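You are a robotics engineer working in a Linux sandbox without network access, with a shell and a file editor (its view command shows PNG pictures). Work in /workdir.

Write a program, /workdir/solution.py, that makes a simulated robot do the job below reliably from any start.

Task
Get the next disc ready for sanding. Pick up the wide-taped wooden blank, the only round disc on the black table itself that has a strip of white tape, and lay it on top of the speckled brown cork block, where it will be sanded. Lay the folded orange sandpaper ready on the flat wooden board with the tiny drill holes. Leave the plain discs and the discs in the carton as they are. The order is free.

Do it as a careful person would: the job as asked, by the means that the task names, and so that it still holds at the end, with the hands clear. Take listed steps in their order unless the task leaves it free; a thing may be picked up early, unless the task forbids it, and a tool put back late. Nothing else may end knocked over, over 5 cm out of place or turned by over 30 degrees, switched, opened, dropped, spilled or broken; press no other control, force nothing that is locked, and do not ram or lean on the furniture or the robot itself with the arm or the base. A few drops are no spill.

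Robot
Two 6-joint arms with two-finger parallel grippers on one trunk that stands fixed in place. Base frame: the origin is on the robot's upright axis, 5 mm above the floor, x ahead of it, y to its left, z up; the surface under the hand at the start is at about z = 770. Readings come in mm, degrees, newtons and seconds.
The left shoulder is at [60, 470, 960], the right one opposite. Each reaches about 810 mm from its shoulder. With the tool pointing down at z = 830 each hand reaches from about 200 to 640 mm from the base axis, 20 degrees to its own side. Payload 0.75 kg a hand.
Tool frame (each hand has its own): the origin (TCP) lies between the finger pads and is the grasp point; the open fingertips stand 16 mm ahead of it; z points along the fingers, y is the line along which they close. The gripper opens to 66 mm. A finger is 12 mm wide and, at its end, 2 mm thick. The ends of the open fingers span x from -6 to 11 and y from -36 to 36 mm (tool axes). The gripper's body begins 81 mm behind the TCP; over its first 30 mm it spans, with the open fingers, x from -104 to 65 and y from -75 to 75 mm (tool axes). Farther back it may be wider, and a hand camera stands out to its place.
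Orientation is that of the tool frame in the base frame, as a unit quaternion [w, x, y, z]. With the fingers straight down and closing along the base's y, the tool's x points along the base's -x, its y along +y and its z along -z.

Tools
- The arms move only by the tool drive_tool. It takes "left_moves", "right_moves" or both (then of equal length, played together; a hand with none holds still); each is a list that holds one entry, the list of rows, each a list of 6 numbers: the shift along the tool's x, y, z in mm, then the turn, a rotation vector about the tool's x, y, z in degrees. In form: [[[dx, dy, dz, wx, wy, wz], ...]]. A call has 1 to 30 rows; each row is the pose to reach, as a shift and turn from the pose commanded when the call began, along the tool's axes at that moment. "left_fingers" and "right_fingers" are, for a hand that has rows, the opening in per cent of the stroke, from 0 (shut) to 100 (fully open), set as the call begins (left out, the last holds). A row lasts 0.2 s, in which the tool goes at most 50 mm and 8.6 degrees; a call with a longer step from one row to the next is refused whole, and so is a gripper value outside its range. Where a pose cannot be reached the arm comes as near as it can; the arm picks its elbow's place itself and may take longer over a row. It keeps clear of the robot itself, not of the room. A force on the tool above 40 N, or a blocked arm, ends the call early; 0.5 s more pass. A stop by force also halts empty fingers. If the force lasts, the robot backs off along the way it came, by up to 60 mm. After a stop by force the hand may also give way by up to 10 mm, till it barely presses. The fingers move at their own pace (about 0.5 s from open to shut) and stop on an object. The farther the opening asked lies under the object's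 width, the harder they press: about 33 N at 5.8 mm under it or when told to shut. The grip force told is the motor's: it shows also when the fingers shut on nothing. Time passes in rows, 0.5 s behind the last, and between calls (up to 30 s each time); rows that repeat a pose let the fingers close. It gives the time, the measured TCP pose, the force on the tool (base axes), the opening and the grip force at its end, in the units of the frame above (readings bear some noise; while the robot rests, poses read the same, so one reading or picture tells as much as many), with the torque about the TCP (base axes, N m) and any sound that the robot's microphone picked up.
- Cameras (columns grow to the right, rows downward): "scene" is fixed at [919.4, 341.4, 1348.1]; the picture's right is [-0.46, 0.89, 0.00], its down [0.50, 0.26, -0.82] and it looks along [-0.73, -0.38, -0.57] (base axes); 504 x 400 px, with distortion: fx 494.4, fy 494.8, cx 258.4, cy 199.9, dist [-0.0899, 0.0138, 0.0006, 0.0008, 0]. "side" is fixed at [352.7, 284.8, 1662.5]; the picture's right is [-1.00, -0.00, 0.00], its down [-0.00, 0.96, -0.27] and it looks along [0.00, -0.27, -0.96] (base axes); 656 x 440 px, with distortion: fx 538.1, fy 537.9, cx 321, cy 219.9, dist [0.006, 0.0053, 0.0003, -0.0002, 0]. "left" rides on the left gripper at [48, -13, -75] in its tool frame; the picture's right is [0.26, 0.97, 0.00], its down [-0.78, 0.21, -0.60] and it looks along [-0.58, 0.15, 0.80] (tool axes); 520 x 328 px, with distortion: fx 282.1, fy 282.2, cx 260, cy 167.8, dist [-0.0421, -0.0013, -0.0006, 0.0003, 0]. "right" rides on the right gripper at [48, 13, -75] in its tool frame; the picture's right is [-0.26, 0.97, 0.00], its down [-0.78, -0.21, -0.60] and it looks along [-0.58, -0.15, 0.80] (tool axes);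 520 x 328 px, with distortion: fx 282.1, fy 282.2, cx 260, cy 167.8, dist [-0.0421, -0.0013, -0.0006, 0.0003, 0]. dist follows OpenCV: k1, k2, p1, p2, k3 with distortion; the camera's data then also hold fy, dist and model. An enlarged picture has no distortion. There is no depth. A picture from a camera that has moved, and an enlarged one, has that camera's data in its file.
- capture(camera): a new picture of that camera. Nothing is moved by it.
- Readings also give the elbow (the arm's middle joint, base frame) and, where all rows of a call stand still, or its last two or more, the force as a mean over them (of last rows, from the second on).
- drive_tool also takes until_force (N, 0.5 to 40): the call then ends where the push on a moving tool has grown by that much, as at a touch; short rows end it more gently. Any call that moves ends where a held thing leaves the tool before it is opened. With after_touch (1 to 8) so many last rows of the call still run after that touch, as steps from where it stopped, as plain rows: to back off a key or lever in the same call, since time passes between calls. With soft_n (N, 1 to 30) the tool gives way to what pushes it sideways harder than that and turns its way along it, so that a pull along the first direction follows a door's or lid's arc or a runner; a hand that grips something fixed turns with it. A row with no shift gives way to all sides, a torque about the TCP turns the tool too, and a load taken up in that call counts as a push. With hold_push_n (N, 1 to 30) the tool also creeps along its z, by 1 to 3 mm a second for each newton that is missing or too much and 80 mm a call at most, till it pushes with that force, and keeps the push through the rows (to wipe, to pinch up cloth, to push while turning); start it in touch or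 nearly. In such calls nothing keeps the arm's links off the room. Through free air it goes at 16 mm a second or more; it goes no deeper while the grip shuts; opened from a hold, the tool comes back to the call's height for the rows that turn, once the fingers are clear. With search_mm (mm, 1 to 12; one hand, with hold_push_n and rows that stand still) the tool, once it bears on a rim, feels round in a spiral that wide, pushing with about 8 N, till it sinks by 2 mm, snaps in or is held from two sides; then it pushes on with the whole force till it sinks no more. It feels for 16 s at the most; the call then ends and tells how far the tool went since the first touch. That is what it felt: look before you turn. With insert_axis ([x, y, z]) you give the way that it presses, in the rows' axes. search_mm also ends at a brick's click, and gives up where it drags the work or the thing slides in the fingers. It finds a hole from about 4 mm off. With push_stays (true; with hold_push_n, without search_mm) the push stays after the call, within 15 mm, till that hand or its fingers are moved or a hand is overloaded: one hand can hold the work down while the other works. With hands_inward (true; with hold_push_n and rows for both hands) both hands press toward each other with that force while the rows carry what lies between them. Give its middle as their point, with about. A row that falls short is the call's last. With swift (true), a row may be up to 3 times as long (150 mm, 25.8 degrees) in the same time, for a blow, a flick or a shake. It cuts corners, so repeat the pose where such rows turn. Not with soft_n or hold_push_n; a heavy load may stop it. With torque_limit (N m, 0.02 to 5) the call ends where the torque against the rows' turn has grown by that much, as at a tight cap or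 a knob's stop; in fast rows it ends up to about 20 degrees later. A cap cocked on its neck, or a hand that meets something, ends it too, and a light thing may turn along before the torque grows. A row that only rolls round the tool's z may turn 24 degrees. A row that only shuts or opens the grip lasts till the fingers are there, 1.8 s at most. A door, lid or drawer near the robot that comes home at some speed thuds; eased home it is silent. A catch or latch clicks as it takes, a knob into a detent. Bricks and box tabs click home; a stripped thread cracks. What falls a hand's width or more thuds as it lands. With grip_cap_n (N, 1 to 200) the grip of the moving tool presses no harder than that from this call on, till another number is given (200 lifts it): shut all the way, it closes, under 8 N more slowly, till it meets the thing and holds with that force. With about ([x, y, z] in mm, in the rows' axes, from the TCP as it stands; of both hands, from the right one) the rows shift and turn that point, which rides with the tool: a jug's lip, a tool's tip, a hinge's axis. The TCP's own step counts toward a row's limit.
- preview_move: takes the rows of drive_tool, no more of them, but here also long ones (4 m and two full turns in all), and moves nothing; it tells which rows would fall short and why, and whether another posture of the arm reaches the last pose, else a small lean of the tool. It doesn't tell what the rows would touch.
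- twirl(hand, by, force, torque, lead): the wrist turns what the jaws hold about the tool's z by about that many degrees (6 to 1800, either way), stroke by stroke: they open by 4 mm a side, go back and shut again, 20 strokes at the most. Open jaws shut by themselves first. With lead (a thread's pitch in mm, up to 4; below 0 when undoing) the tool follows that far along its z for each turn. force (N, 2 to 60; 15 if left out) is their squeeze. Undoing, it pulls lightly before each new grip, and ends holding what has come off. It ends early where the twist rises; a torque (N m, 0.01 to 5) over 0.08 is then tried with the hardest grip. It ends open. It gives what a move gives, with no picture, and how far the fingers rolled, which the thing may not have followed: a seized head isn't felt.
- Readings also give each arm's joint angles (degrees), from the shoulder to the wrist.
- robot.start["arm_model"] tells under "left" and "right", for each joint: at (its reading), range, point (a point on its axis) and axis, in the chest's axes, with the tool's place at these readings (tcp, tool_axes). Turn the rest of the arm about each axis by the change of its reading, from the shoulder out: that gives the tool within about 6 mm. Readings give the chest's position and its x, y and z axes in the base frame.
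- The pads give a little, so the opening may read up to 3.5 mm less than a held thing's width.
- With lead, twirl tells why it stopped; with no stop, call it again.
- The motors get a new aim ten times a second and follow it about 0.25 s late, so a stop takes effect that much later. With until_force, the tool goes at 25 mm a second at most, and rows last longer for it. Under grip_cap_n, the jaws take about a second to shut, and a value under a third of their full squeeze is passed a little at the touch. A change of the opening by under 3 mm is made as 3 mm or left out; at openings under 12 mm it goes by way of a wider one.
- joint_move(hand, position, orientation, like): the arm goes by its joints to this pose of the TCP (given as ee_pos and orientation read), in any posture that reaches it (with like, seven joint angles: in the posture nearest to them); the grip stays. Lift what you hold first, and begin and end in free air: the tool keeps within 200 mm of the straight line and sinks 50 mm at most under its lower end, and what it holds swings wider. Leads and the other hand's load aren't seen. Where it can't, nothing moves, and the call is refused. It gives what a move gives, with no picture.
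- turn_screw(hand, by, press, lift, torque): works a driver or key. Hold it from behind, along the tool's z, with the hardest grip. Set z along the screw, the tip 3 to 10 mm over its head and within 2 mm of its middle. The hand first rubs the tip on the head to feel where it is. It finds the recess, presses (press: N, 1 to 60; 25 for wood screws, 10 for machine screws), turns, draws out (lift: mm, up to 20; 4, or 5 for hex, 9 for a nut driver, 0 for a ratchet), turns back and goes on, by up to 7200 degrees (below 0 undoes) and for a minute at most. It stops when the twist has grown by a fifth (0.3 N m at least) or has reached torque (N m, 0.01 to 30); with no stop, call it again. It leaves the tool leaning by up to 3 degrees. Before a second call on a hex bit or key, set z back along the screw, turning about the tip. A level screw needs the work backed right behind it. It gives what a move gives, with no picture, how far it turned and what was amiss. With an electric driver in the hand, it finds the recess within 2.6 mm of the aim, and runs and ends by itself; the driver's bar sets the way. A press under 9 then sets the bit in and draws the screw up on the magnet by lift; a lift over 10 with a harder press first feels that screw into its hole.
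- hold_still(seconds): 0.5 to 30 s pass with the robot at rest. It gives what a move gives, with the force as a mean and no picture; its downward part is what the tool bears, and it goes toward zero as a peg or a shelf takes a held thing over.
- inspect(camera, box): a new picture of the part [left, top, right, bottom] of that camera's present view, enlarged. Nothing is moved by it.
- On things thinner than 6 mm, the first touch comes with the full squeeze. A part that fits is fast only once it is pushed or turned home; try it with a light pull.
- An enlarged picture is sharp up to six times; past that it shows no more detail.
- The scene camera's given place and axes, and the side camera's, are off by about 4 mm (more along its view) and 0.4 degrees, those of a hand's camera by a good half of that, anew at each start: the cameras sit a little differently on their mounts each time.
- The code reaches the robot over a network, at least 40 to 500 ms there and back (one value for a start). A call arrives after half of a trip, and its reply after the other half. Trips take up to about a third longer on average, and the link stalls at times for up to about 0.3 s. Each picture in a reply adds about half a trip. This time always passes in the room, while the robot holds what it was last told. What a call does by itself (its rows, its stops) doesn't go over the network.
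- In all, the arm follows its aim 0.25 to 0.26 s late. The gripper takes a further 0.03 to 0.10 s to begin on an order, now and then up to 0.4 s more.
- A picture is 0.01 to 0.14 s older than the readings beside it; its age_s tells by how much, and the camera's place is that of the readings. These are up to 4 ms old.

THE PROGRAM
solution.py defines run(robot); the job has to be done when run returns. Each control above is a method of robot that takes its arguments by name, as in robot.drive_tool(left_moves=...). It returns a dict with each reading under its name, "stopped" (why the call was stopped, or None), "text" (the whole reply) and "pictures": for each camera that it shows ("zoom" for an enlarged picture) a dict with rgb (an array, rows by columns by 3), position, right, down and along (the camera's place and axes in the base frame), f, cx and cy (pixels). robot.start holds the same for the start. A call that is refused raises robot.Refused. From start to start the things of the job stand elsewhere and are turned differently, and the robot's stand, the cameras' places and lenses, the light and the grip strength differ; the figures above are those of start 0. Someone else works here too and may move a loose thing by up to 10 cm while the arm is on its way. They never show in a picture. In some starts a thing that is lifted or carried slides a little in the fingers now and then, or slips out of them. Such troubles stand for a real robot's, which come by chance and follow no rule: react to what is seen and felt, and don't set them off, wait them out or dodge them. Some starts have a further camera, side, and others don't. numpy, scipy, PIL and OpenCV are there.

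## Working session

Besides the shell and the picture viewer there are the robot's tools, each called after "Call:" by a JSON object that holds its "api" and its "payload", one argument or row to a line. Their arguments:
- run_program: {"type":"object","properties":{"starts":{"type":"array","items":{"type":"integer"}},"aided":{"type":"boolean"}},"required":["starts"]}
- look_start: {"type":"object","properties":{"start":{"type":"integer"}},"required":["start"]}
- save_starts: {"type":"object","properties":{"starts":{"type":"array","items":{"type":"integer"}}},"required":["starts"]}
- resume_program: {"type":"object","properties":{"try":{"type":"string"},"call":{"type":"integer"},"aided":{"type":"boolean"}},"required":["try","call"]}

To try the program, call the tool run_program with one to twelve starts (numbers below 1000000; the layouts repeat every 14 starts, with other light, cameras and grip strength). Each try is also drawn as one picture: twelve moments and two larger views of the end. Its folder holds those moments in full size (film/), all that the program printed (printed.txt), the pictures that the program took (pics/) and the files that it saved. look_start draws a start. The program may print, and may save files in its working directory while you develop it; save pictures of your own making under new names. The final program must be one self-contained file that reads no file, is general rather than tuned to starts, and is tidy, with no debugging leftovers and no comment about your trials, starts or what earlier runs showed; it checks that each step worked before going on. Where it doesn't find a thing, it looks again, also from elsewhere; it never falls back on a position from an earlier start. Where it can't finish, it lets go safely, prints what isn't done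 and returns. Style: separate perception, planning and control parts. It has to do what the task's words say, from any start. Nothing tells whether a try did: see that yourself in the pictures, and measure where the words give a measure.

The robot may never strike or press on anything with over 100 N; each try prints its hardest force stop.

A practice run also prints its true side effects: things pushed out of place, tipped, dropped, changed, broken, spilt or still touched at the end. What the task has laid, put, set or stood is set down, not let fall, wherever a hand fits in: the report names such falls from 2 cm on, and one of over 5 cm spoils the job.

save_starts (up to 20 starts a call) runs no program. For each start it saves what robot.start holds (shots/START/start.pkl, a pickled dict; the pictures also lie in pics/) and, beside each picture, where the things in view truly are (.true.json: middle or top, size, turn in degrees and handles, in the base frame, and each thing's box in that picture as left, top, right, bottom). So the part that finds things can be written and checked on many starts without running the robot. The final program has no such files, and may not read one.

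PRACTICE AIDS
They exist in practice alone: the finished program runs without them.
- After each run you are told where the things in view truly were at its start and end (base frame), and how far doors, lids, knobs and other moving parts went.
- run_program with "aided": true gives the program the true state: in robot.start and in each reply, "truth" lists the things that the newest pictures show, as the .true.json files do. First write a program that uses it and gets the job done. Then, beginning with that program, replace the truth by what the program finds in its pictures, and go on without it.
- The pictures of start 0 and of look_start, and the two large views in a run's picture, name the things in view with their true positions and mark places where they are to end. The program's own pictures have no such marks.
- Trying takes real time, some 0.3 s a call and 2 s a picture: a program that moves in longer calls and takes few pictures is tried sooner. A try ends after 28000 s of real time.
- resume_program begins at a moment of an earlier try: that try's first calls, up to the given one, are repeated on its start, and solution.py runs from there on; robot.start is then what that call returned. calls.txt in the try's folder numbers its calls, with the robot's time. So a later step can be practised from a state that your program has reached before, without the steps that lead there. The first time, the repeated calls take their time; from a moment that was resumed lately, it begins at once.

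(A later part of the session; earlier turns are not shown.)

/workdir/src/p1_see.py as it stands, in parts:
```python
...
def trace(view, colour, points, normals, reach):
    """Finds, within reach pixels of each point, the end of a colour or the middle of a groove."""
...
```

Call:
{"api": "run_program", "payload": {
  "starts": [0,1,2,3,4,5],
  "aided": true
}}

```text
start 0: the program ran to its end; ended at 90 s after 53 calls; force stops 0; side effects: none; picture: runs/011_start0/film.png
truly, at the start (base frame, mm): wide-taped wooden blank middle [384.0, 13.0, 771.0], turned -92.0 degrees; sanding block middle [403.0, 264.0, 785.0], turned -33.0 degrees; folded sandpaper middle [540.0, -79.0, 780.0], its own corners [[504.0, -59.0, 770.0], [506.0, -67.0, 801.0], [569.0, -56.0, 801.0], [567.0, -48.0, 770.0]], 53% lying open; scrap backing board top [406.0, -96.0, 788.0], turned 73.0 degrees; scrap backing board middle [406.0, -96.0, 779.0], turned 73.0 degrees; white tape strip middle [468.0, -251.0, 851.0], turned -24.0 degrees; narrow-taped wooden blank middle [471.0, -259.0, 847.0], turned -90.0 degrees; wooden key fob middle [435.0, -273.0, 835.0], turned -75.0 degrees; white tape strip middle [381.0, 15.0, 773.0], turned -88.0 degrees; wooden blank middle [477.0, -270.0, 841.0], turned -52.0 degrees; wooden blank middle [486.0, -264.0, 842.0], turned -19.0 degrees; wooden blank middle [517.0, -238.0, 845.0], turned 118.0 degrees; wooden blank middle [498.0, -251.0, 830.0], turned -33.0 degrees; shrink-wrapped fob pack middle [429.0, -273.0, 802.0], turned -90.0 degrees; wooden blank middle [498.0, -266.0, 841.0], turned 46.0 degrees; wooden blank middle [509.0, -258.0, 843.0], turned -15.0 degrees
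truly, at the end (base frame, mm): wide-taped wooden blank middle [405.0, 264.0, 801.0], turned -97.0 degrees; sanding block middle [403.0, 264.0, 785.0], turned -33.0 degrees; folded sandpaper middle [406.0, -99.0, 798.0], its own corners [[377.0, -69.0, 788.0], [376.0, -78.0, 819.0], [440.0, -85.0, 819.0], [441.0, -77.0, 788.0]], 53% lying open; scrap backing board top [406.0, -96.0, 788.0], turned 73.0 degrees; drill battery middle [305.0, 497.0, 806.0], turned -92.0 degrees; cordless drill middle [397.0, 463.0, 809.0], turned -92.0 degrees; black cash book cover middle [375.0, 520.0, 777.0], turned to -0.0 degrees (shut 0.0, open 175.0); drill direction switch middle [440.0, 468.0, 810.0], slid to 3.0 (shut -3.0, open 3.0); black cash book middle [375.0, 519.0, 774.0], turned -92.0 degrees; patterned exercise book cover middle [450.0, 514.0, 781.0], turned to -0.0 degrees (shut 0.0, open 175.0); patterned exercise book middle [450.0, 512.0, 779.0], turned -89.0 degrees; wooden key fob middle [435.0, -273.0, 835.0], turned -75.0 degrees; stapled order booklet middle [456.0, 485.0, 771.0], turned -86.0 degrees; white tape strip middle [402.0, 267.0, 803.0], turned -93.0 degrees; shrink-wrapped fob pack middle [429.0, -273.0, 802.0], turned -90.0 degrees; narrow-taped wooden blank middle [471.0, -259.0, 847.0], turned -90.0 degrees
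truly, parts that move: drill trigger slides from 0 (shut) to 8 (open) mm: -0 at the start, -0 to -0 on the way, -0 at the end; black cash book cover turns from 0 (shut) to 175 (open) degrees: -0 at the start, -0 to -0 on the way, -0 at the end; drill direction switch slides from -3 (shut) to 3 (open) mm: 3 at the start, 3 to 3 on the way, 3 at the end; patterned exercise book cover turns from 0 (shut) to 175 (open) degrees: -0 at the start, -0 to -0 on the way, -0 at the end
Done: the taped disc lies on the cork block and the sandpaper on the drilled board.

start 1: the program ran to its end; ended at 112 s after 57 calls; force stops 0; side effects: none; picture: runs/011_start1/film.png
truly, at the start (base frame, mm): wide-taped wooden blank middle [409.0, 27.0, 767.0], turned -96.0 degrees; sanding block middle [306.0, 34.0, 781.0], turned -25.0 degrees; folded sandpaper middle [559.0, -75.0, 776.0], its own corners [[524.0, -52.0, 766.0], [525.0, -61.0, 797.0], [589.0, -54.0, 797.0], [588.0, -45.0, 766.0]], 53% lying open; scrap backing board top [311.0, -84.0, 784.0], turned -9.0 degrees; white tape strip middle [475.0, -241.0, 847.0], turned -28.0 degrees; narrow-taped wooden blank middle [478.0, -249.0, 843.0], turned -93.0 degrees; wooden key fob middle [441.0, -261.0, 830.0], turned -79.0 degrees; wooden blank middle [483.0, -261.0, 837.0], turned -56.0 degrees; wooden blank middle [492.0, -256.0, 838.0], turned -23.0 degrees; wooden blank middle [505.0, -258.0, 837.0], turned 42.0 degrees; wooden blank middle [516.0, -251.0, 839.0], turned -19.0 degrees; wooden blank middle [479.0, -211.0, 820.0], turned 3.0 degrees; wooden blank middle [526.0, -231.0, 841.0], turned 114.0 degrees; wooden blank middle [506.0, -243.0, 826.0], turned -37.0 degrees; wooden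 blank middle [467.0, -210.0, 811.0], turned 90.0 degrees; wooden blank middle [515.0, -256.0, 830.0], turned 81.0 degrees
truly, at the end (base frame, mm): wide-taped wooden blank middle [306.0, 31.0, 797.0], turned -100.0 degrees; sanding block middle [306.0, 34.0, 781.0], turned -25.0 degrees; folded sandpaper middle [310.0, -84.0, 794.0], its own corners [[287.0, -118.0, 784.0], [295.0, -117.0, 815.0], [289.0, -53.0, 815.0], [281.0, -54.0, 784.0]], 53% lying open; scrap backing board top [311.0, -84.0, 784.0], turned -9.0 degrees; drill battery middle [361.0, 515.0, 801.0], turned -96.0 degrees; cordless drill middle [451.0, 475.0, 805.0], turned -96.0 degrees; black cash book cover middle [433.0, 535.0, 773.0], turned to -0.0 degrees (shut 0.0, open 175.0); black cash book middle [433.0, 533.0, 770.0], turned -95.0 degrees; drill trigger middle [483.0, 501.0, 803.0], slid to -0.0 (shut 0.0, open 8.0); wooden key fob middle [441.0, -261.0, 830.0], turned -79.0 degrees; shrink-wrapped fob pack middle [435.0, -261.0, 798.0], turned -93.0 degrees; wooden blank middle [483.0, -261.0, 837.0], turned -56.0 degrees; narrow-taped wooden blank middle [478.0, -249.0, 843.0], turned -93.0 degrees; white tape strip middle [475.0, -241.0, 847.0], turned -28.0 degrees; patterned exercise book cover middle [507.0, 523.0, 777.0], turned to -0.0 degrees (shut 0.0, open 175.0); patterned exercise book middle [507.0, 521.0, 775.0], turned -93.0 degrees
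truly, parts that move: black cash book cover turns from 0 (shut) to 175 (open) degrees: -0 at the start, -0 to -0 on the way, -0 at the end; drill trigger slides from 0 (shut) to 8 (open) mm: -0 at the start, -0 to -0 on the way, -0 at the end; patterned exercise book cover turns from 0 (shut) to 175 (open) degrees: -0 at the start, -0 to -0 on the way, -0 at the end
Done: the taped disc lies on the cork block and the sandpaper on the drilled board.

start 2: the program ran to its end; ended at 80 s after 53 calls; force stops 0; side effects: none; picture: runs/011_start2/film.png
truly, at the start (base frame, mm): wide-taped wooden blank middle [367.0, -37.0, 777.0], turned -90.0 degrees; sanding block middle [281.0, 70.0, 791.0], turned 124.0 degrees; folded sandpaper middle [526.0, -124.0, 786.0], its own corners [[490.0, -105.0, 776.0], [491.0, -113.0, 807.0], [554.0, -100.0, 807.0], [552.0, -92.0, 776.0]], 53% lying open; scrap backing board top [403.0, -142.0, 794.0], turned 103.0 degrees; white tape strip middle [459.0, -298.0, 856.0], turned -22.0 degrees; narrow-taped wooden blank middle [463.0, -305.0, 853.0], turned -88.0 degrees; wooden key fob middle [428.0, -321.0, 840.0], turned -73.0 degrees; wooden blank middle [469.0, -317.0, 847.0], turned -50.0 degrees; wooden blank middle [478.0, -311.0, 848.0], turned -17.0 degrees; wooden blank middle [460.0, -267.0, 830.0], turned 9.0 degrees; wooden blank middle [509.0, -283.0, 851.0], turned 120.0 degrees; wooden blank middle [491.0, -312.0, 846.0], turned 48.0 degrees; wooden blank middle [448.0, -268.0, 821.0], turned 96.0 degrees; wooden blank middle [501.0, -303.0, 848.0], turned -13.0 degrees; wooden blank middle [490.0, -297.0, 836.0], turned -31.0 degrees; wooden blank middle [500.0, -309.0, 840.0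], turned 87.0 degrees
truly, at the end (base frame, mm): wide-taped wooden blank middle [277.0, 70.0, 807.0], turned -97.0 degrees; sanding block middle [277.0, 70.0, 791.0], turned 123.0 degrees; folded sandpaper middle [402.0, -144.0, 804.0], its own corners [[364.0, -126.0, 794.0], [366.0, -135.0, 825.0], [428.0, -120.0, 825.0], [427.0, -111.0, 794.0]], 53% lying open; scrap backing board top [403.0, -142.0, 794.0], turned 103.0 degrees; drill battery middle [271.0, 444.0, 811.0], turned -90.0 degrees; cordless drill middle [364.0, 413.0, 815.0], turned -90.0 degrees; drill trigger middle [394.0, 441.0, 812.0], slid to -0.0 (shut 0.0, open 8.0); black cash book cover middle [340.0, 470.0, 783.0], turned to -0.0 degrees (shut 0.0, open 175.0); black cash book middle [340.0, 468.0, 780.0], turned -90.0 degrees; drill direction switch middle [407.0, 420.0, 816.0], slid to 3.0 (shut -3.0, open 3.0); drill torque collar middle [444.0, 458.0, 813.0], turned to 288.0 degrees (shut 0.0, open 288.0); chuck sleeve middle [449.0, 489.0, 813.0], turned to 0.0 degrees (shut 0.0, open 180.0); wooden key fob middle [428.0, -321.0, 840.0], turned -73.0 degrees; patterned exercise book cover middle [416.0, 466.0, 787.0], turned to -0.0 degrees (shut 0.0, open 175.0); patterned exercise book middle [416.0, 464.0, 785.0], turned -87.0 degrees; stapled order booklet middle [423.0, 437.0, 776.0], turned -84.0 degrees
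truly, parts that move: drill trigger slides from 0 (shut) to 8 (open) mm: -0 at the start, -0 to -0 on the way, -0 at the end; black cash book cover turns from 0 (shut) to 175 (open) degrees: -0 at the start, -0 to -0 on the way, -0 at the end; drill direction switch slides from -3 (shut) to 3 (open) mm: 3 at the start, 3 to 3 on the way, 3 at the end; drill torque collar turns from 0 (shut) to 288 (open) degrees: 288 at the start, 288 to 288 on the way, 288 at the end; chuck sleeve turns from 0 (shut) to 180 (open) degrees: 0 at the start, 0 to 0 on the way, 0 at the end; patterned exercise book cover turns from 0 (shut) to 175 (open) degrees: -0 at the start, -0 to -0 on the way, -0 at the end
Done: the taped disc lies on the cork block and the sandpaper on the drilled board.

start 3: the program ran to its end; ended at 83 s after 54 calls; force stops 0; side effects: none; picture: runs/011_start3/film.png
truly, at the start (base frame, mm): wide-taped wooden blank middle [424.0, -6.0, 782.0], turned -86.0 degrees; sanding block middle [339.0, 106.0, 795.0], turned 118.0 degrees; folded sandpaper middle [589.0, -82.0, 790.0], its own corners [[551.0, -65.0, 781.0], [553.0, -73.0, 812.0], [615.0, -56.0, 812.0], [613.0, -48.0, 781.0]], 53% lying open; scrap backing board top [375.0, -125.0, 798.0], turned 85.0 degrees; scrap backing board middle [375.0, -125.0, 789.0], turned 85.0 degrees; white tape strip middle [534.0, -260.0, 861.0], turned -18.0 degrees; wooden key fob middle [504.0, -285.0, 845.0], turned -69.0 degrees; narrow-taped wooden blank middle [538.0, -267.0, 858.0], turned -84.0 degrees; wooden blank middle [521.0, -231.0, 826.0], turned 100.0 degrees; wooden blank middle [533.0, -229.0, 835.0], turned 13.0 degrees; wooden blank middle [497.0, -236.0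, 801.0], turned 87.0 degrees; shrink-wrapped fob pack middle [498.0, -286.0, 813.0], turned -84.0 degrees; wooden blank middle [545.0, -278.0, 852.0], turned -46.0 degrees; wooden blank middle [554.0, -271.0, 852.0], turned -13.0 degrees; white tape strip middle [421.0, -4.0, 784.0], turned -82.0 degrees; wooden blank middle [543.0, -240.0, 823.0], turned 8.0 degrees
truly, at the end (base frame, mm): wide-taped wooden blank middle [341.0, 106.0, 812.0], turned -88.0 degrees; sanding block middle [339.0, 106.0, 795.0], turned 118.0 degrees; folded sandpaper middle [377.0, -130.0, 808.0], its own corners [[352.0, -97.0, 799.0], [350.0, -106.0, 830.0], [413.0, -120.0, 830.0], [415.0, -112.0, 799.0]], 53% lying open; scrap backing board top [375.0, -125.0, 798.0], turned 85.0 degrees; drill battery middle [296.0, 467.0, 816.0], turned -86.0 degrees; cordless drill middle [392.0, 443.0, 820.0], turned -86.0 degrees; drill trigger middle [419.0, 473.0, 817.0], slid to -0.0 (shut 0.0, open 8.0); black cash book cover middle [363.0, 498.0, 788.0], turned to -0.0 degrees (shut 0.0, open 175.0); black cash book middle [364.0, 497.0, 785.0], turned -86.0 degrees; drill torque collar middle [468.0, 494.0, 818.0], turned to 288.0 degrees (shut 0.0, open 288.0); patterned exercise book cover middle [439.0, 499.0, 792.0], turned to -0.0 degrees (shut 0.0, open 175.0); patterned exercise book middle [439.0, 497.0, 790.0], turned -83.0 degrees; chuck sleeve middle [471.0, 524.0, 818.0], turned to 0.0 degrees (shut 0.0, open 180.0); stapled order booklet middle [448.0, 471.0, 781.0], turned -80.0 degrees; drill speed slider middle [495.0, 453.0, 818.0], slid to 0.0 (shut 0.0, open 10.0); wooden key fob middle [504.0, -285.0, 845.0], turned -69.0 degrees
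truly, parts that move: drill trigger slides from 0 (shut) to 8 (open) mm: -0 at the start, -0 to -0 on the way, -0 at the end; black cash book cover turns from 0 (shut) to 175 (open) degrees: -0 at the start, -0 to -0 on the way, -0 at the end; drill torque collar turns from 0 (shut) to 288 (open) degrees: 288 at the start, 288 to 288 on the way, 288 at the end; patterned exercise book cover turns from 0 (shut) to 175 (open) degrees: -0 at the start, -0 to -0 on the way, -0 at the end; chuck sleeve turns from 0 (shut) to 180 (open) degrees: 0 at the start, 0 to 0 on the way, 0 at the end; drill speed slider slides from 0 (shut) to 10 (open) mm: 0 at the start, 0 to 0 on the way, 0 at the end
Done: the taped disc lies on the cork block and the sandpaper on the drilled board.

start 4: the program ran to its end; ended at 82 s after 53 calls; force stops 0; side effects: none; picture: runs/011_start4/film.png
truly, at the start (base frame, mm): wide-taped wooden blank middle [407.0, 86.0, 777.0], turned -84.0 degrees; sanding block middle [361.0, 173.0, 790.0], turned -119.0 degrees; folded sandpaper middle [575.0, 17.0, 785.0], its own corners [[536.0, 32.0, 775.0], [539.0, 24.0, 806.0], [600.0, 44.0, 806.0], [597.0, 52.0, 775.0]], 53% lying open; scrap backing board top [374.0, -1.0, 793.0], turned 16.0 degrees; wooden key fob middle [498.0, -190.0, 840.0], turned -67.0 degrees; white tape strip middle [527.0, -163.0, 856.0], turned -16.0 degrees; scrap backing board middle [374.0, -1.0, 784.0], turned 16.0 degrees; narrow-taped wooden blank middle [531.0, -170.0, 852.0], turned -82.0 degrees; wooden blank middle [512.0, -134.0, 820.0], turned 102.0 degrees; wooden blank middle [524.0, -133.0, 829.0], turned 15.0 degrees; shrink-wrapped fob pack middle [491.0, -190.0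, 807.0], turned -82.0 degrees; wooden blank middle [539.0, -181.0, 846.0], turned -44.0 degrees; wooden blank middle [547.0, -174.0, 847.0], turned -11.0 degrees; wooden blank middle [532.0, -184.0, 817.0], turned 126.0 degrees; wooden blank middle [559.0, -174.0, 846.0], turned 54.0 degrees; wooden blank middle [557.0, -159.0, 835.0], turned -25.0 degrees
truly, at the end (base frame, mm): wide-taped wooden blank middle [359.0, 173.0, 807.0], turned -83.0 degrees; sanding block middle [357.0, 172.0, 790.0], turned -119.0 degrees; folded sandpaper middle [375.0, -4.0, 803.0], its own corners [[340.0, 18.0, 793.0], [341.0, 10.0, 824.0], [404.0, 18.0, 824.0], [403.0, 26.0, 793.0]], 51% lying open; scrap backing board top [374.0, -1.0, 793.0], turned 16.0 degrees; drill battery middle [262.0, 555.0, 811.0], turned -84.0 degrees; cordless drill middle [358.0, 534.0, 814.0], turned -84.0 degrees; black cash book cover middle [328.0, 588.0, 782.0], turned to -0.0 degrees (shut 0.0, open 175.0); black cash book middle [328.0, 587.0, 779.0], turned -84.0 degrees; drill torque collar middle [432.0, 587.0, 812.0], turned to 288.0 degrees (shut 0.0, open 288.0); drill speed slider middle [461.0, 548.0, 813.0], slid to 0.0 (shut 0.0, open 10.0); patterned exercise book cover middle [403.0, 592.0, 786.0], turned to -0.0 degrees (shut 0.0, open 175.0); patterned exercise book middle [404.0, 590.0, 784.0], turned -81.0 degrees; stapled order booklet middle [413.0, 564.0, 776.0], turned -78.0 degrees; chuck sleeve middle [435.0, 618.0, 813.0], turned to 0.0 degrees (shut 0.0, open 180.0); small tape roll middle [501.0, 467.0, 784.0], turned -84.0 degrees; paper receipt middle [482.0, 605.0, 787.0], its own corners [[455.0, 645.0, 787.0], [463.0, 560.0, 787.0], [509.0, 565.0, 787.0], [501.0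, 649.0, 787.0]], 100% lying open
truly, parts that move: drill direction switch slides from -3 (shut) to 3 (open) mm: 3 at the start, 3 to 3 on the way, 3 at the end; drill trigger slides from 0 (shut) to 8 (open) mm: -0 at the start, -0 to -0 on the way, -0 at the end; black cash book cover turns from 0 (shut) to 175 (open) degrees: -0 at the start, -0 to -0 on the way, -0 at the end; drill torque collar turns from 0 (shut) to 288 (open) degrees: 288 at the start, 288 to 288 on the way, 288 at the end; drill speed slider slides from 0 (shut) to 10 (open) mm: 0 at the start, 0 to 0 on the way, 0 at the end; patterned exercise book cover turns from 0 (shut) to 175 (open) degrees: -0 at the start, -0 to -0 on the way, -0 at the end; chuck sleeve turns from 0 (shut) to 180 (open) degrees: 0 at the start, 0 to 0 on the way, 0 at the end
Done: the taped disc lies on the cork block and the sandpaper on the drilled board.

start 5: the program ran to its end; ended at 99 s after 62 calls; force stops 0; side effects: none; picture: runs/011_start5/film.png
truly, at the start (base frame, mm): wide-taped wooden blank middle [378.0, 42.0, 782.0], turned -89.0 degrees; sanding block middle [390.0, 158.0, 796.0], turned -57.0 degrees; folded sandpaper middle [539.0, -42.0, 791.0], its own corners [[502.0, -24.0, 781.0], [504.0, -32.0, 812.0], [566.0, -18.0, 812.0], [564.0, -10.0, 781.0]], 53% lying open; scrap backing board top [323.0, -97.0, 799.0], turned 82.0 degrees; white tape strip middle [475.0, -217.0, 862.0], turned -21.0 degrees; white tape strip middle [375.0, 44.0, 784.0], turned -85.0 degrees; wooden key fob middle [444.0, -241.0, 846.0], turned -72.0 degrees; scrap backing board middle [323.0, -97.0, 790.0], turned 82.0 degrees; narrow-taped wooden blank middle [479.0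, -225.0, 858.0], turned -87.0 degrees; wooden blank middle [475.0, -187.0, 835.0], turned 10.0 degrees; wooden blank middle [485.0, -236.0, 852.0], turned -49.0 degrees; wooden blank middle [494.0, -230.0, 853.0], turned -16.0 degrees; shrink-wrapped fob pack middle [438.0, -242.0, 813.0], turned -87.0 degrees; wooden blank middle [506.0, -231.0, 852.0], turned 49.0 degrees; wooden blank middle [524.0, -201.0, 856.0], turned 121.0 degrees; wooden blank middle [506.0, -216.0, 841.0], turned -30.0 degrees
truly, at the end (base frame, mm): wide-taped wooden blank middle [389.0, 158.0, 812.0], turned -86.0 degrees; sanding block middle [390.0, 158.0, 796.0], turned -57.0 degrees; folded sandpaper middle [326.0, -93.0, 809.0], its own corners [[303.0, -59.0, 799.0], [300.0, -67.0, 830.0], [362.0, -85.0, 830.0], [364.0, -77.0, 799.0]], 53% lying open; scrap backing board top [323.0, -97.0, 799.0], turned 82.0 degrees; drill battery middle [273.0, 521.0, 817.0], turned -89.0 degrees; cordless drill middle [367.0, 492.0, 820.0], turned -89.0 degrees; black cash book cover middle [342.0, 548.0, 788.0], turned to -0.0 degrees (shut 0.0, open 175.0); black cash book middle [342.0, 547.0, 785.0], turned -89.0 degrees; patterned exercise book cover middle [418.0, 545.0, 792.0], turned to -0.0 degrees (shut 0.0, open 175.0); patterned exercise book middle [418.0, 544.0, 790.0], turned -86.0 degrees; stapled order booklet middle [425.0, 517.0, 782.0], turned -83.0 degrees; wooden key fob middle [444.0, -241.0, 846.0], turned -72.0 degrees; small tape roll middle [504.0, 413.0, 790.0], turned -89.0 degrees; shrink-wrapped fob pack middle [438.0, -242.0, 813.0], turned -87.0 degrees; narrow-taped wooden blank middle [479.0, -225.0, 858.0], turned -87.0 degrees; wooden blank middle [485.0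, -236.0, 852.0], turned -49.0 degrees
truly, parts that move: black cash book cover turns from 0 (shut) to 175 (open) degrees: -0 at the start, -0 to -0 on the way, -0 at the end; patterned exercise book cover turns from 0 (shut) to 175 (open) degrees: -0 at the start, -0 to -0 on the way, -0 at the end
Done: the taped disc lies on the cork block and the sandpaper on the drilled board.
```

```bash
cd /workdir; cat > dev/tr.sh <<'E'
#!/bin/bash
for d in /workdir/runs/$1*; do echo "== $(basename $d)"; grep -E "plan|False tool|has_left|STOP|refused|Setback|CRASH|set_fingers 0|watch \((np.)?True" $d/trace.txt | sed -E 's/ goal.*//; s/ at \[.*//; s/ +/ /g' | cut -c1-170; done
E
chmod +x dev/tr.sh; dev/tr.sh 011; grep -h "orient.*\(board\|cork\)" runs/011*/trace.txt; cat runs/011_start5/trace.txt | sed -E 's/ +/ /g' | cut -c1-150
```

```text
== 011_start0
#6 plan sandpaper left cost 8.1 az -80 dip 35 q [ 38. 45. 73. -113. -27. 2.]
#15 set_fingers 0 -> 1.3 32.9
#19 orient drilled board False tool-read [ 3.2 -2. 7.6] rot [-0.3 -0.8 -0. ] (0.2s)
#30 plan taped disc left cost 0.4 az -90 dip 78 q [ 52. 39. 68. 8. 63. 139.]
#38 set_fingers 0 -> 48.6 33.1
== 011_start1
#6 plan sandpaper right cost 8.1 az -20 dip 35 q [ 59. 46. 71. 117. -62. 42.]
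#15 set_fingers 0 -> 1.3 25.8
#30 plan taped disc left cost 0.7 az -15 dip 78 q [ 55. 43. 61. -8. 67. -137.]
#41 set_fingers 0 -> 48.6 25.9
 has_left sandpaper 0.45 0.17
#45 orient cork block False tool-read [ 8.3 -16.2 4.6] rot [-1.5 -1.3 1.3] (0.3s)
== 011_start2
#6 plan sandpaper right cost 4.6 az -40 dip 46 q [ 57. 45. 63. -46. 74. -147.]
#15 set_fingers 0 -> 1.3 33.1
#30 plan taped disc right cost 0.5 az -90 dip 78 q [ 49. 31. 83. 9. 57. -45.]
#38 set_fingers 0 -> 48.4 33.0
== 011_start3
#6 plan sandpaper right cost 4.8 az -20 dip 40 q [ 55. 36. 85. -63. 48. 39.]
#15 set_fingers 0 -> 1.4 24.1
#30 plan taped disc left cost 0.9 az -75 dip 78 q [ 51. 44. 59. 5. 66. 155.]
#39 set_fingers 0 -> 48.6 24.1
== 011_start4
#6 plan sandpaper left cost 8.3 az -30 dip 40 q [ 56. 40. 80. 118. -37. -27.]
#15 set_fingers 0 -> 1.3 33.4
#30 plan taped disc left cost 0.0 az -75 dip 90 q [ 48. 40. 67. -0. 73. 153.]
#38 set_fingers 0 -> 48.4 32.6
== 011_start5
#6 plan sandpaper left cost 3.2 az -80 dip 40 q [ 37. 39. 79. -124. -27. 12.]
#15 set_fingers 0 -> 1.4 32.0
#19 orient drilled board False tool-read [-25.5 -7.5 -12. ] rot [ 1.2 0.6 -3.2] (0.2s)
#28 orient drilled board False tool-read [-25.5 -7.5 -12. ] rot [ 1.2 0.6 -3.2] (0.2s)
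#39 plan taped disc left cost 0.0 az -105 dip 90 q [ 55. 43. 60. -0. 77. 130.]
#47 set_fingers 0 -> 48.3 31.3
#19 orient drilled board False tool-read [ 3.2 -2.   7.6] rot [-0.3 -0.8 -0. ] (0.2s)
#42 orient cork block True tool-read [-0.7 -5.7  5.1] rot [-1.1 -0.5 -0.9] (0.2s)
#19 orient drilled board True tool-read [ 8.2 -7.6 -1.1] rot [-0.6  0.3  2.4] (0.3s)
#45 orient cork block False tool-read [  8.3 -16.2   4.6] rot [-1.5 -1.3  1.3] (0.3s)
#19 orient drilled board True tool-read [11.7 -7.2  0.3] rot [ 1.2  0.3 -3.7] (0.2s)
#42 orient cork block True tool-read [ 8.5 -6.4  0.9] rot [-1.1  2.4 -3.2] (0.2s)
#19 orient drilled board True tool-read [-12.9  -1.4 -13.5] rot [ 1.   1.8 -0.4] (0.2s)
#43 orient cork block True tool-read [-13.7  -4.3  -4.1] rot [-5.6  1.7  7.4] (0.2s)
#19 orient drilled board True tool-read [  1.  -10.3  -5.5] rot [-0.1 -0.5 -2.6] (0.2s)
#42 orient cork block True tool-read [ 5.2  3.1 -8.3] rot [ 2.3 -0.4 -1.3] (0.2s)
#19 orient drilled board False tool-read [-25.5  -7.5 -12. ] rot [ 1.2  0.6 -3.2] (0.2s)
#28 orient drilled board False tool-read [-25.5  -7.5 -12. ] rot [ 1.2  0.6 -3.2] (0.2s)
#51 orient cork block True tool-read [ -5.1 -11.2  -9. ] rot [-2.2 -2.1 -1.7] (0.2s)
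#6 survey z 775.3 shift [-4.3 -3.2 -4.9] drill [ 320. -102.6 775.3] 82; cork [385.9 151.2 775.3] 124; sandp [534.6 -46.5 775.3] 13; taped [373.7 35. 7
#6 plan sandpaper left cost 3.2 az -80 dip 40 q [ 37. 39. 79. -124. -27. 12.] goal [ 320. -102.6 793.8] -18 (0.5s)
#9 orient sandpaper True tool-read [-26.3 -8.2 -10.3] rot [ 1. 0.3 -3.3] (0.3s)
#10 watch (False, np.True_) (0.0s)
#11 move left to [516.2 -8.9 831.1] err [ 0.9 1.9 -1. ] rot [ 0.3 -0.1 0.3] F [-15.5 13.5 4.6] w 66.0 t 20.4 (0.0s)
#12 orient sandpaper True tool-read [-25.5 -7.5 -12. ] rot [ 1.2 0.6 -3.2] (0.3s)
#13 set_fingers 30 -> 29.9 0.0 at [519. -6.9 827.8] (0.0s)
#14 move left to [526.5 -32.9 809.2] err [-2.1 0.4 -1.5] rot [ 0.3 -0.3 -0.1] F [-14.3 12.4 7.3] w 29.9 t 24.8 (0.0s)
#15 set_fingers 0 -> 1.4 32.0 at [524.8 -32.7 808. ] (0.0s)
#16 move left to [524.8 -32.7 857.9] err [ 1.3 0.3 -1.5] rot [0.3 0. 0. ] F [-2.4 1.9 -8.6] w 1.4 t 28.9 (0.0s)
#17 move left to [320. -86.7 857.7] err [0.9 0.4 2.1] rot [-0.2 0. 0.2] F [ 8.8 -12.4 -8.2] w 1.4 t 33.0 (0.0s)
#18 watch (False, np.False_) (0.0s)
#19 orient drilled board False tool-read [-25.5 -7.5 -12. ] rot [ 1.2 0.6 -3.2] (0.2s)
#20 move left to [320.9 -86.3 857.7] err [ 0.2 -0.5 -0.2] rot [0. 0.2 0.1] F [-3.1 5.7 4.5] w 1.4 t 35.1 (0.0s)
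#21 move left to [526.5 -32.9 857.7] err [ 1.6 -1.7 -1.1] rot [ 0.1 -0.1 0.4] F [-21. 16.1 3.2] w 1.4 t 39.1 (0.0s)
#25 survey z 775.3 shift [-4.3 -3.2 -4.9] drill [ 320. -102.6 775.3] 82; cork [385.9 151.2 775.3] 124; sandp [534.6 -46.5 775.3] 13; taped [373.7 35. 
#26 move left to [528.1 -34.5 857.8] err [ 0.1 0.3 -1.3] rot [ 0.2 -0.1 -0. ] F [ 0.4 0.9 -8.4] w 1.4 t 41.6 (0.0s)
#27 move left to [320. -86.7 857.7] err [ 1.1 -0.7 1.9] rot [-0.4 0. 0.2] F [ 13.7 -15.8 -7.1] w 1.4 t 45.7 (0.0s)
#28 orient drilled board False tool-read [-25.5 -7.5 -12. ] rot [ 1.2 0.6 -3.2] (0.2s)
#29 move left to [320. -86.7 837.7] err [-0. -0.9 3.2] rot [0. 0.1 0.2] F [ 2.8 -1. 4.1] w 1.4 t 48.2 (0.0s)
#30 move left to [320. -86.7 826.7] err [ 0.7 -0.9 2.8] rot [-0. 0.2 0.2] F [ 1.5 -3.9 5.2] w 1.4 t 50.2 (0.0s)
#31 set_fingers 24 -> 24.5 0.1 at [320.5 -87.8 828.7] (0.0s)
#32 move left to [323.8 -61.9 850.5] err [ 2. -0.7 0.8] rot [-0.2 0.1 0.1] F [ 10.1 -15.7 -7.9] w 24.5 t 53.9 (0.0s)
#34 set_fingers 66.0 -> 66.0 0.2 at [ 321.7 -56.1 1079. ] (0.0s)
#39 survey z 775.3 shift [-4.3 -3.2 -4.9] carto [ 511. -214.2 775.3] 3; drill [ 320.1 -102.6 775.3] 82; cork [385.9 151.2 775.3] 124; sandp [323.8 -96
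#39 plan taped disc left cost 0.0 az -105 dip 90 q [ 55. 43. 60. -0. 77. 130.] goal [385.9 151.2 804.8] 4 (1.1s)
#42 orient taped disc True tool-read [ -5.1 -13.4 -9.7] rot [-2.2 -1.4 -2.1] (0.3s)
#43 watch (False, np.True_) (0.0s)
#44 move left to [374.3 37.4 815.3] err [-1.9 -0.8 -0.9] rot [-0.5 0.2 -0. ] F [0. 0.8 3.5] w 66.0 t 73.9 (0.0s)
#45 orient taped disc True tool-read [ -5.7 -12.4 -9.8] rot [-2.3 -1.8 -2.1] (0.3s)
#46 move left to [374.3 37.4 786.3] err [-1.5 0.2 3.3] rot [-0.4 0.2 -0.3] F [-11.1 13.1 6.6] w 65.6 t 76.9 (0.0s)
#47 set_fingers 0 -> 48.3 31.3 at [374. 36.9 789.4] (0.0s)
#48 move left to [374. 36.9 837.8] err [ 0. 0.8 -0.5] rot [-0.4 -0.3 -0.1] F [-2.1 2.4 -9.1] w 48.3 t 81.0 (0.0s)
#49 move left to [386.4 153.6 837.8] err [-1.3 -1.1 2.3] rot [-0.3 0. -0.2] F [ 14.9 -14.7 -3.7] w 48.3 t 83.8 (0.0s)
#50 watch (False, np.False_) (0.0s)
#51 orient cork block True tool-read [ -5.1 -11.2 -9. ] rot [-2.2 -2.1 -1.7] (0.2s)
#52 move left to [386.4 153.6 830.8] err [ 0.4 -0.8 0.7] rot [0. 0.3 0. ] F [ 3. -4.1 6.4] w 48.3 t 86.1 (0.0s)
#53 move left to [386.4 153.6 818.3] err [ 0.3 -0.5 1.4] rot [0.1 0.3 0. ] F [ 3.3 -2.9 6.6] w 48.3 t 88.0 (0.0s)
#54 set_fingers 60 -> 60.2 0.0 at [386.7 153.2 819.4] (0.0s)
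#55 move left to [386.7 153.2 843.4] err [-0.1 0.2 -1.6] rot [-0.1 -0.1 -0.1] F [-1.6 2. -8.3] w 60.5 t 91.2 (0.0s)
#57 set_fingers 66.0 -> 66.0 0.0 at [ 390.6 147.6 1021. ] (0.0s)
#62 survey z 775.3 shift [-4.3 -3.2 -4.9] carto [ 511. -214.2 775.3] 3; drill [ 320.1 -102.6 775.3] 82; cork [385.7 151.2 775.3] 124; sandp [323.8 -96
Done: the taped disc lies on the cork block and the sandpaper on the drilled board.
```

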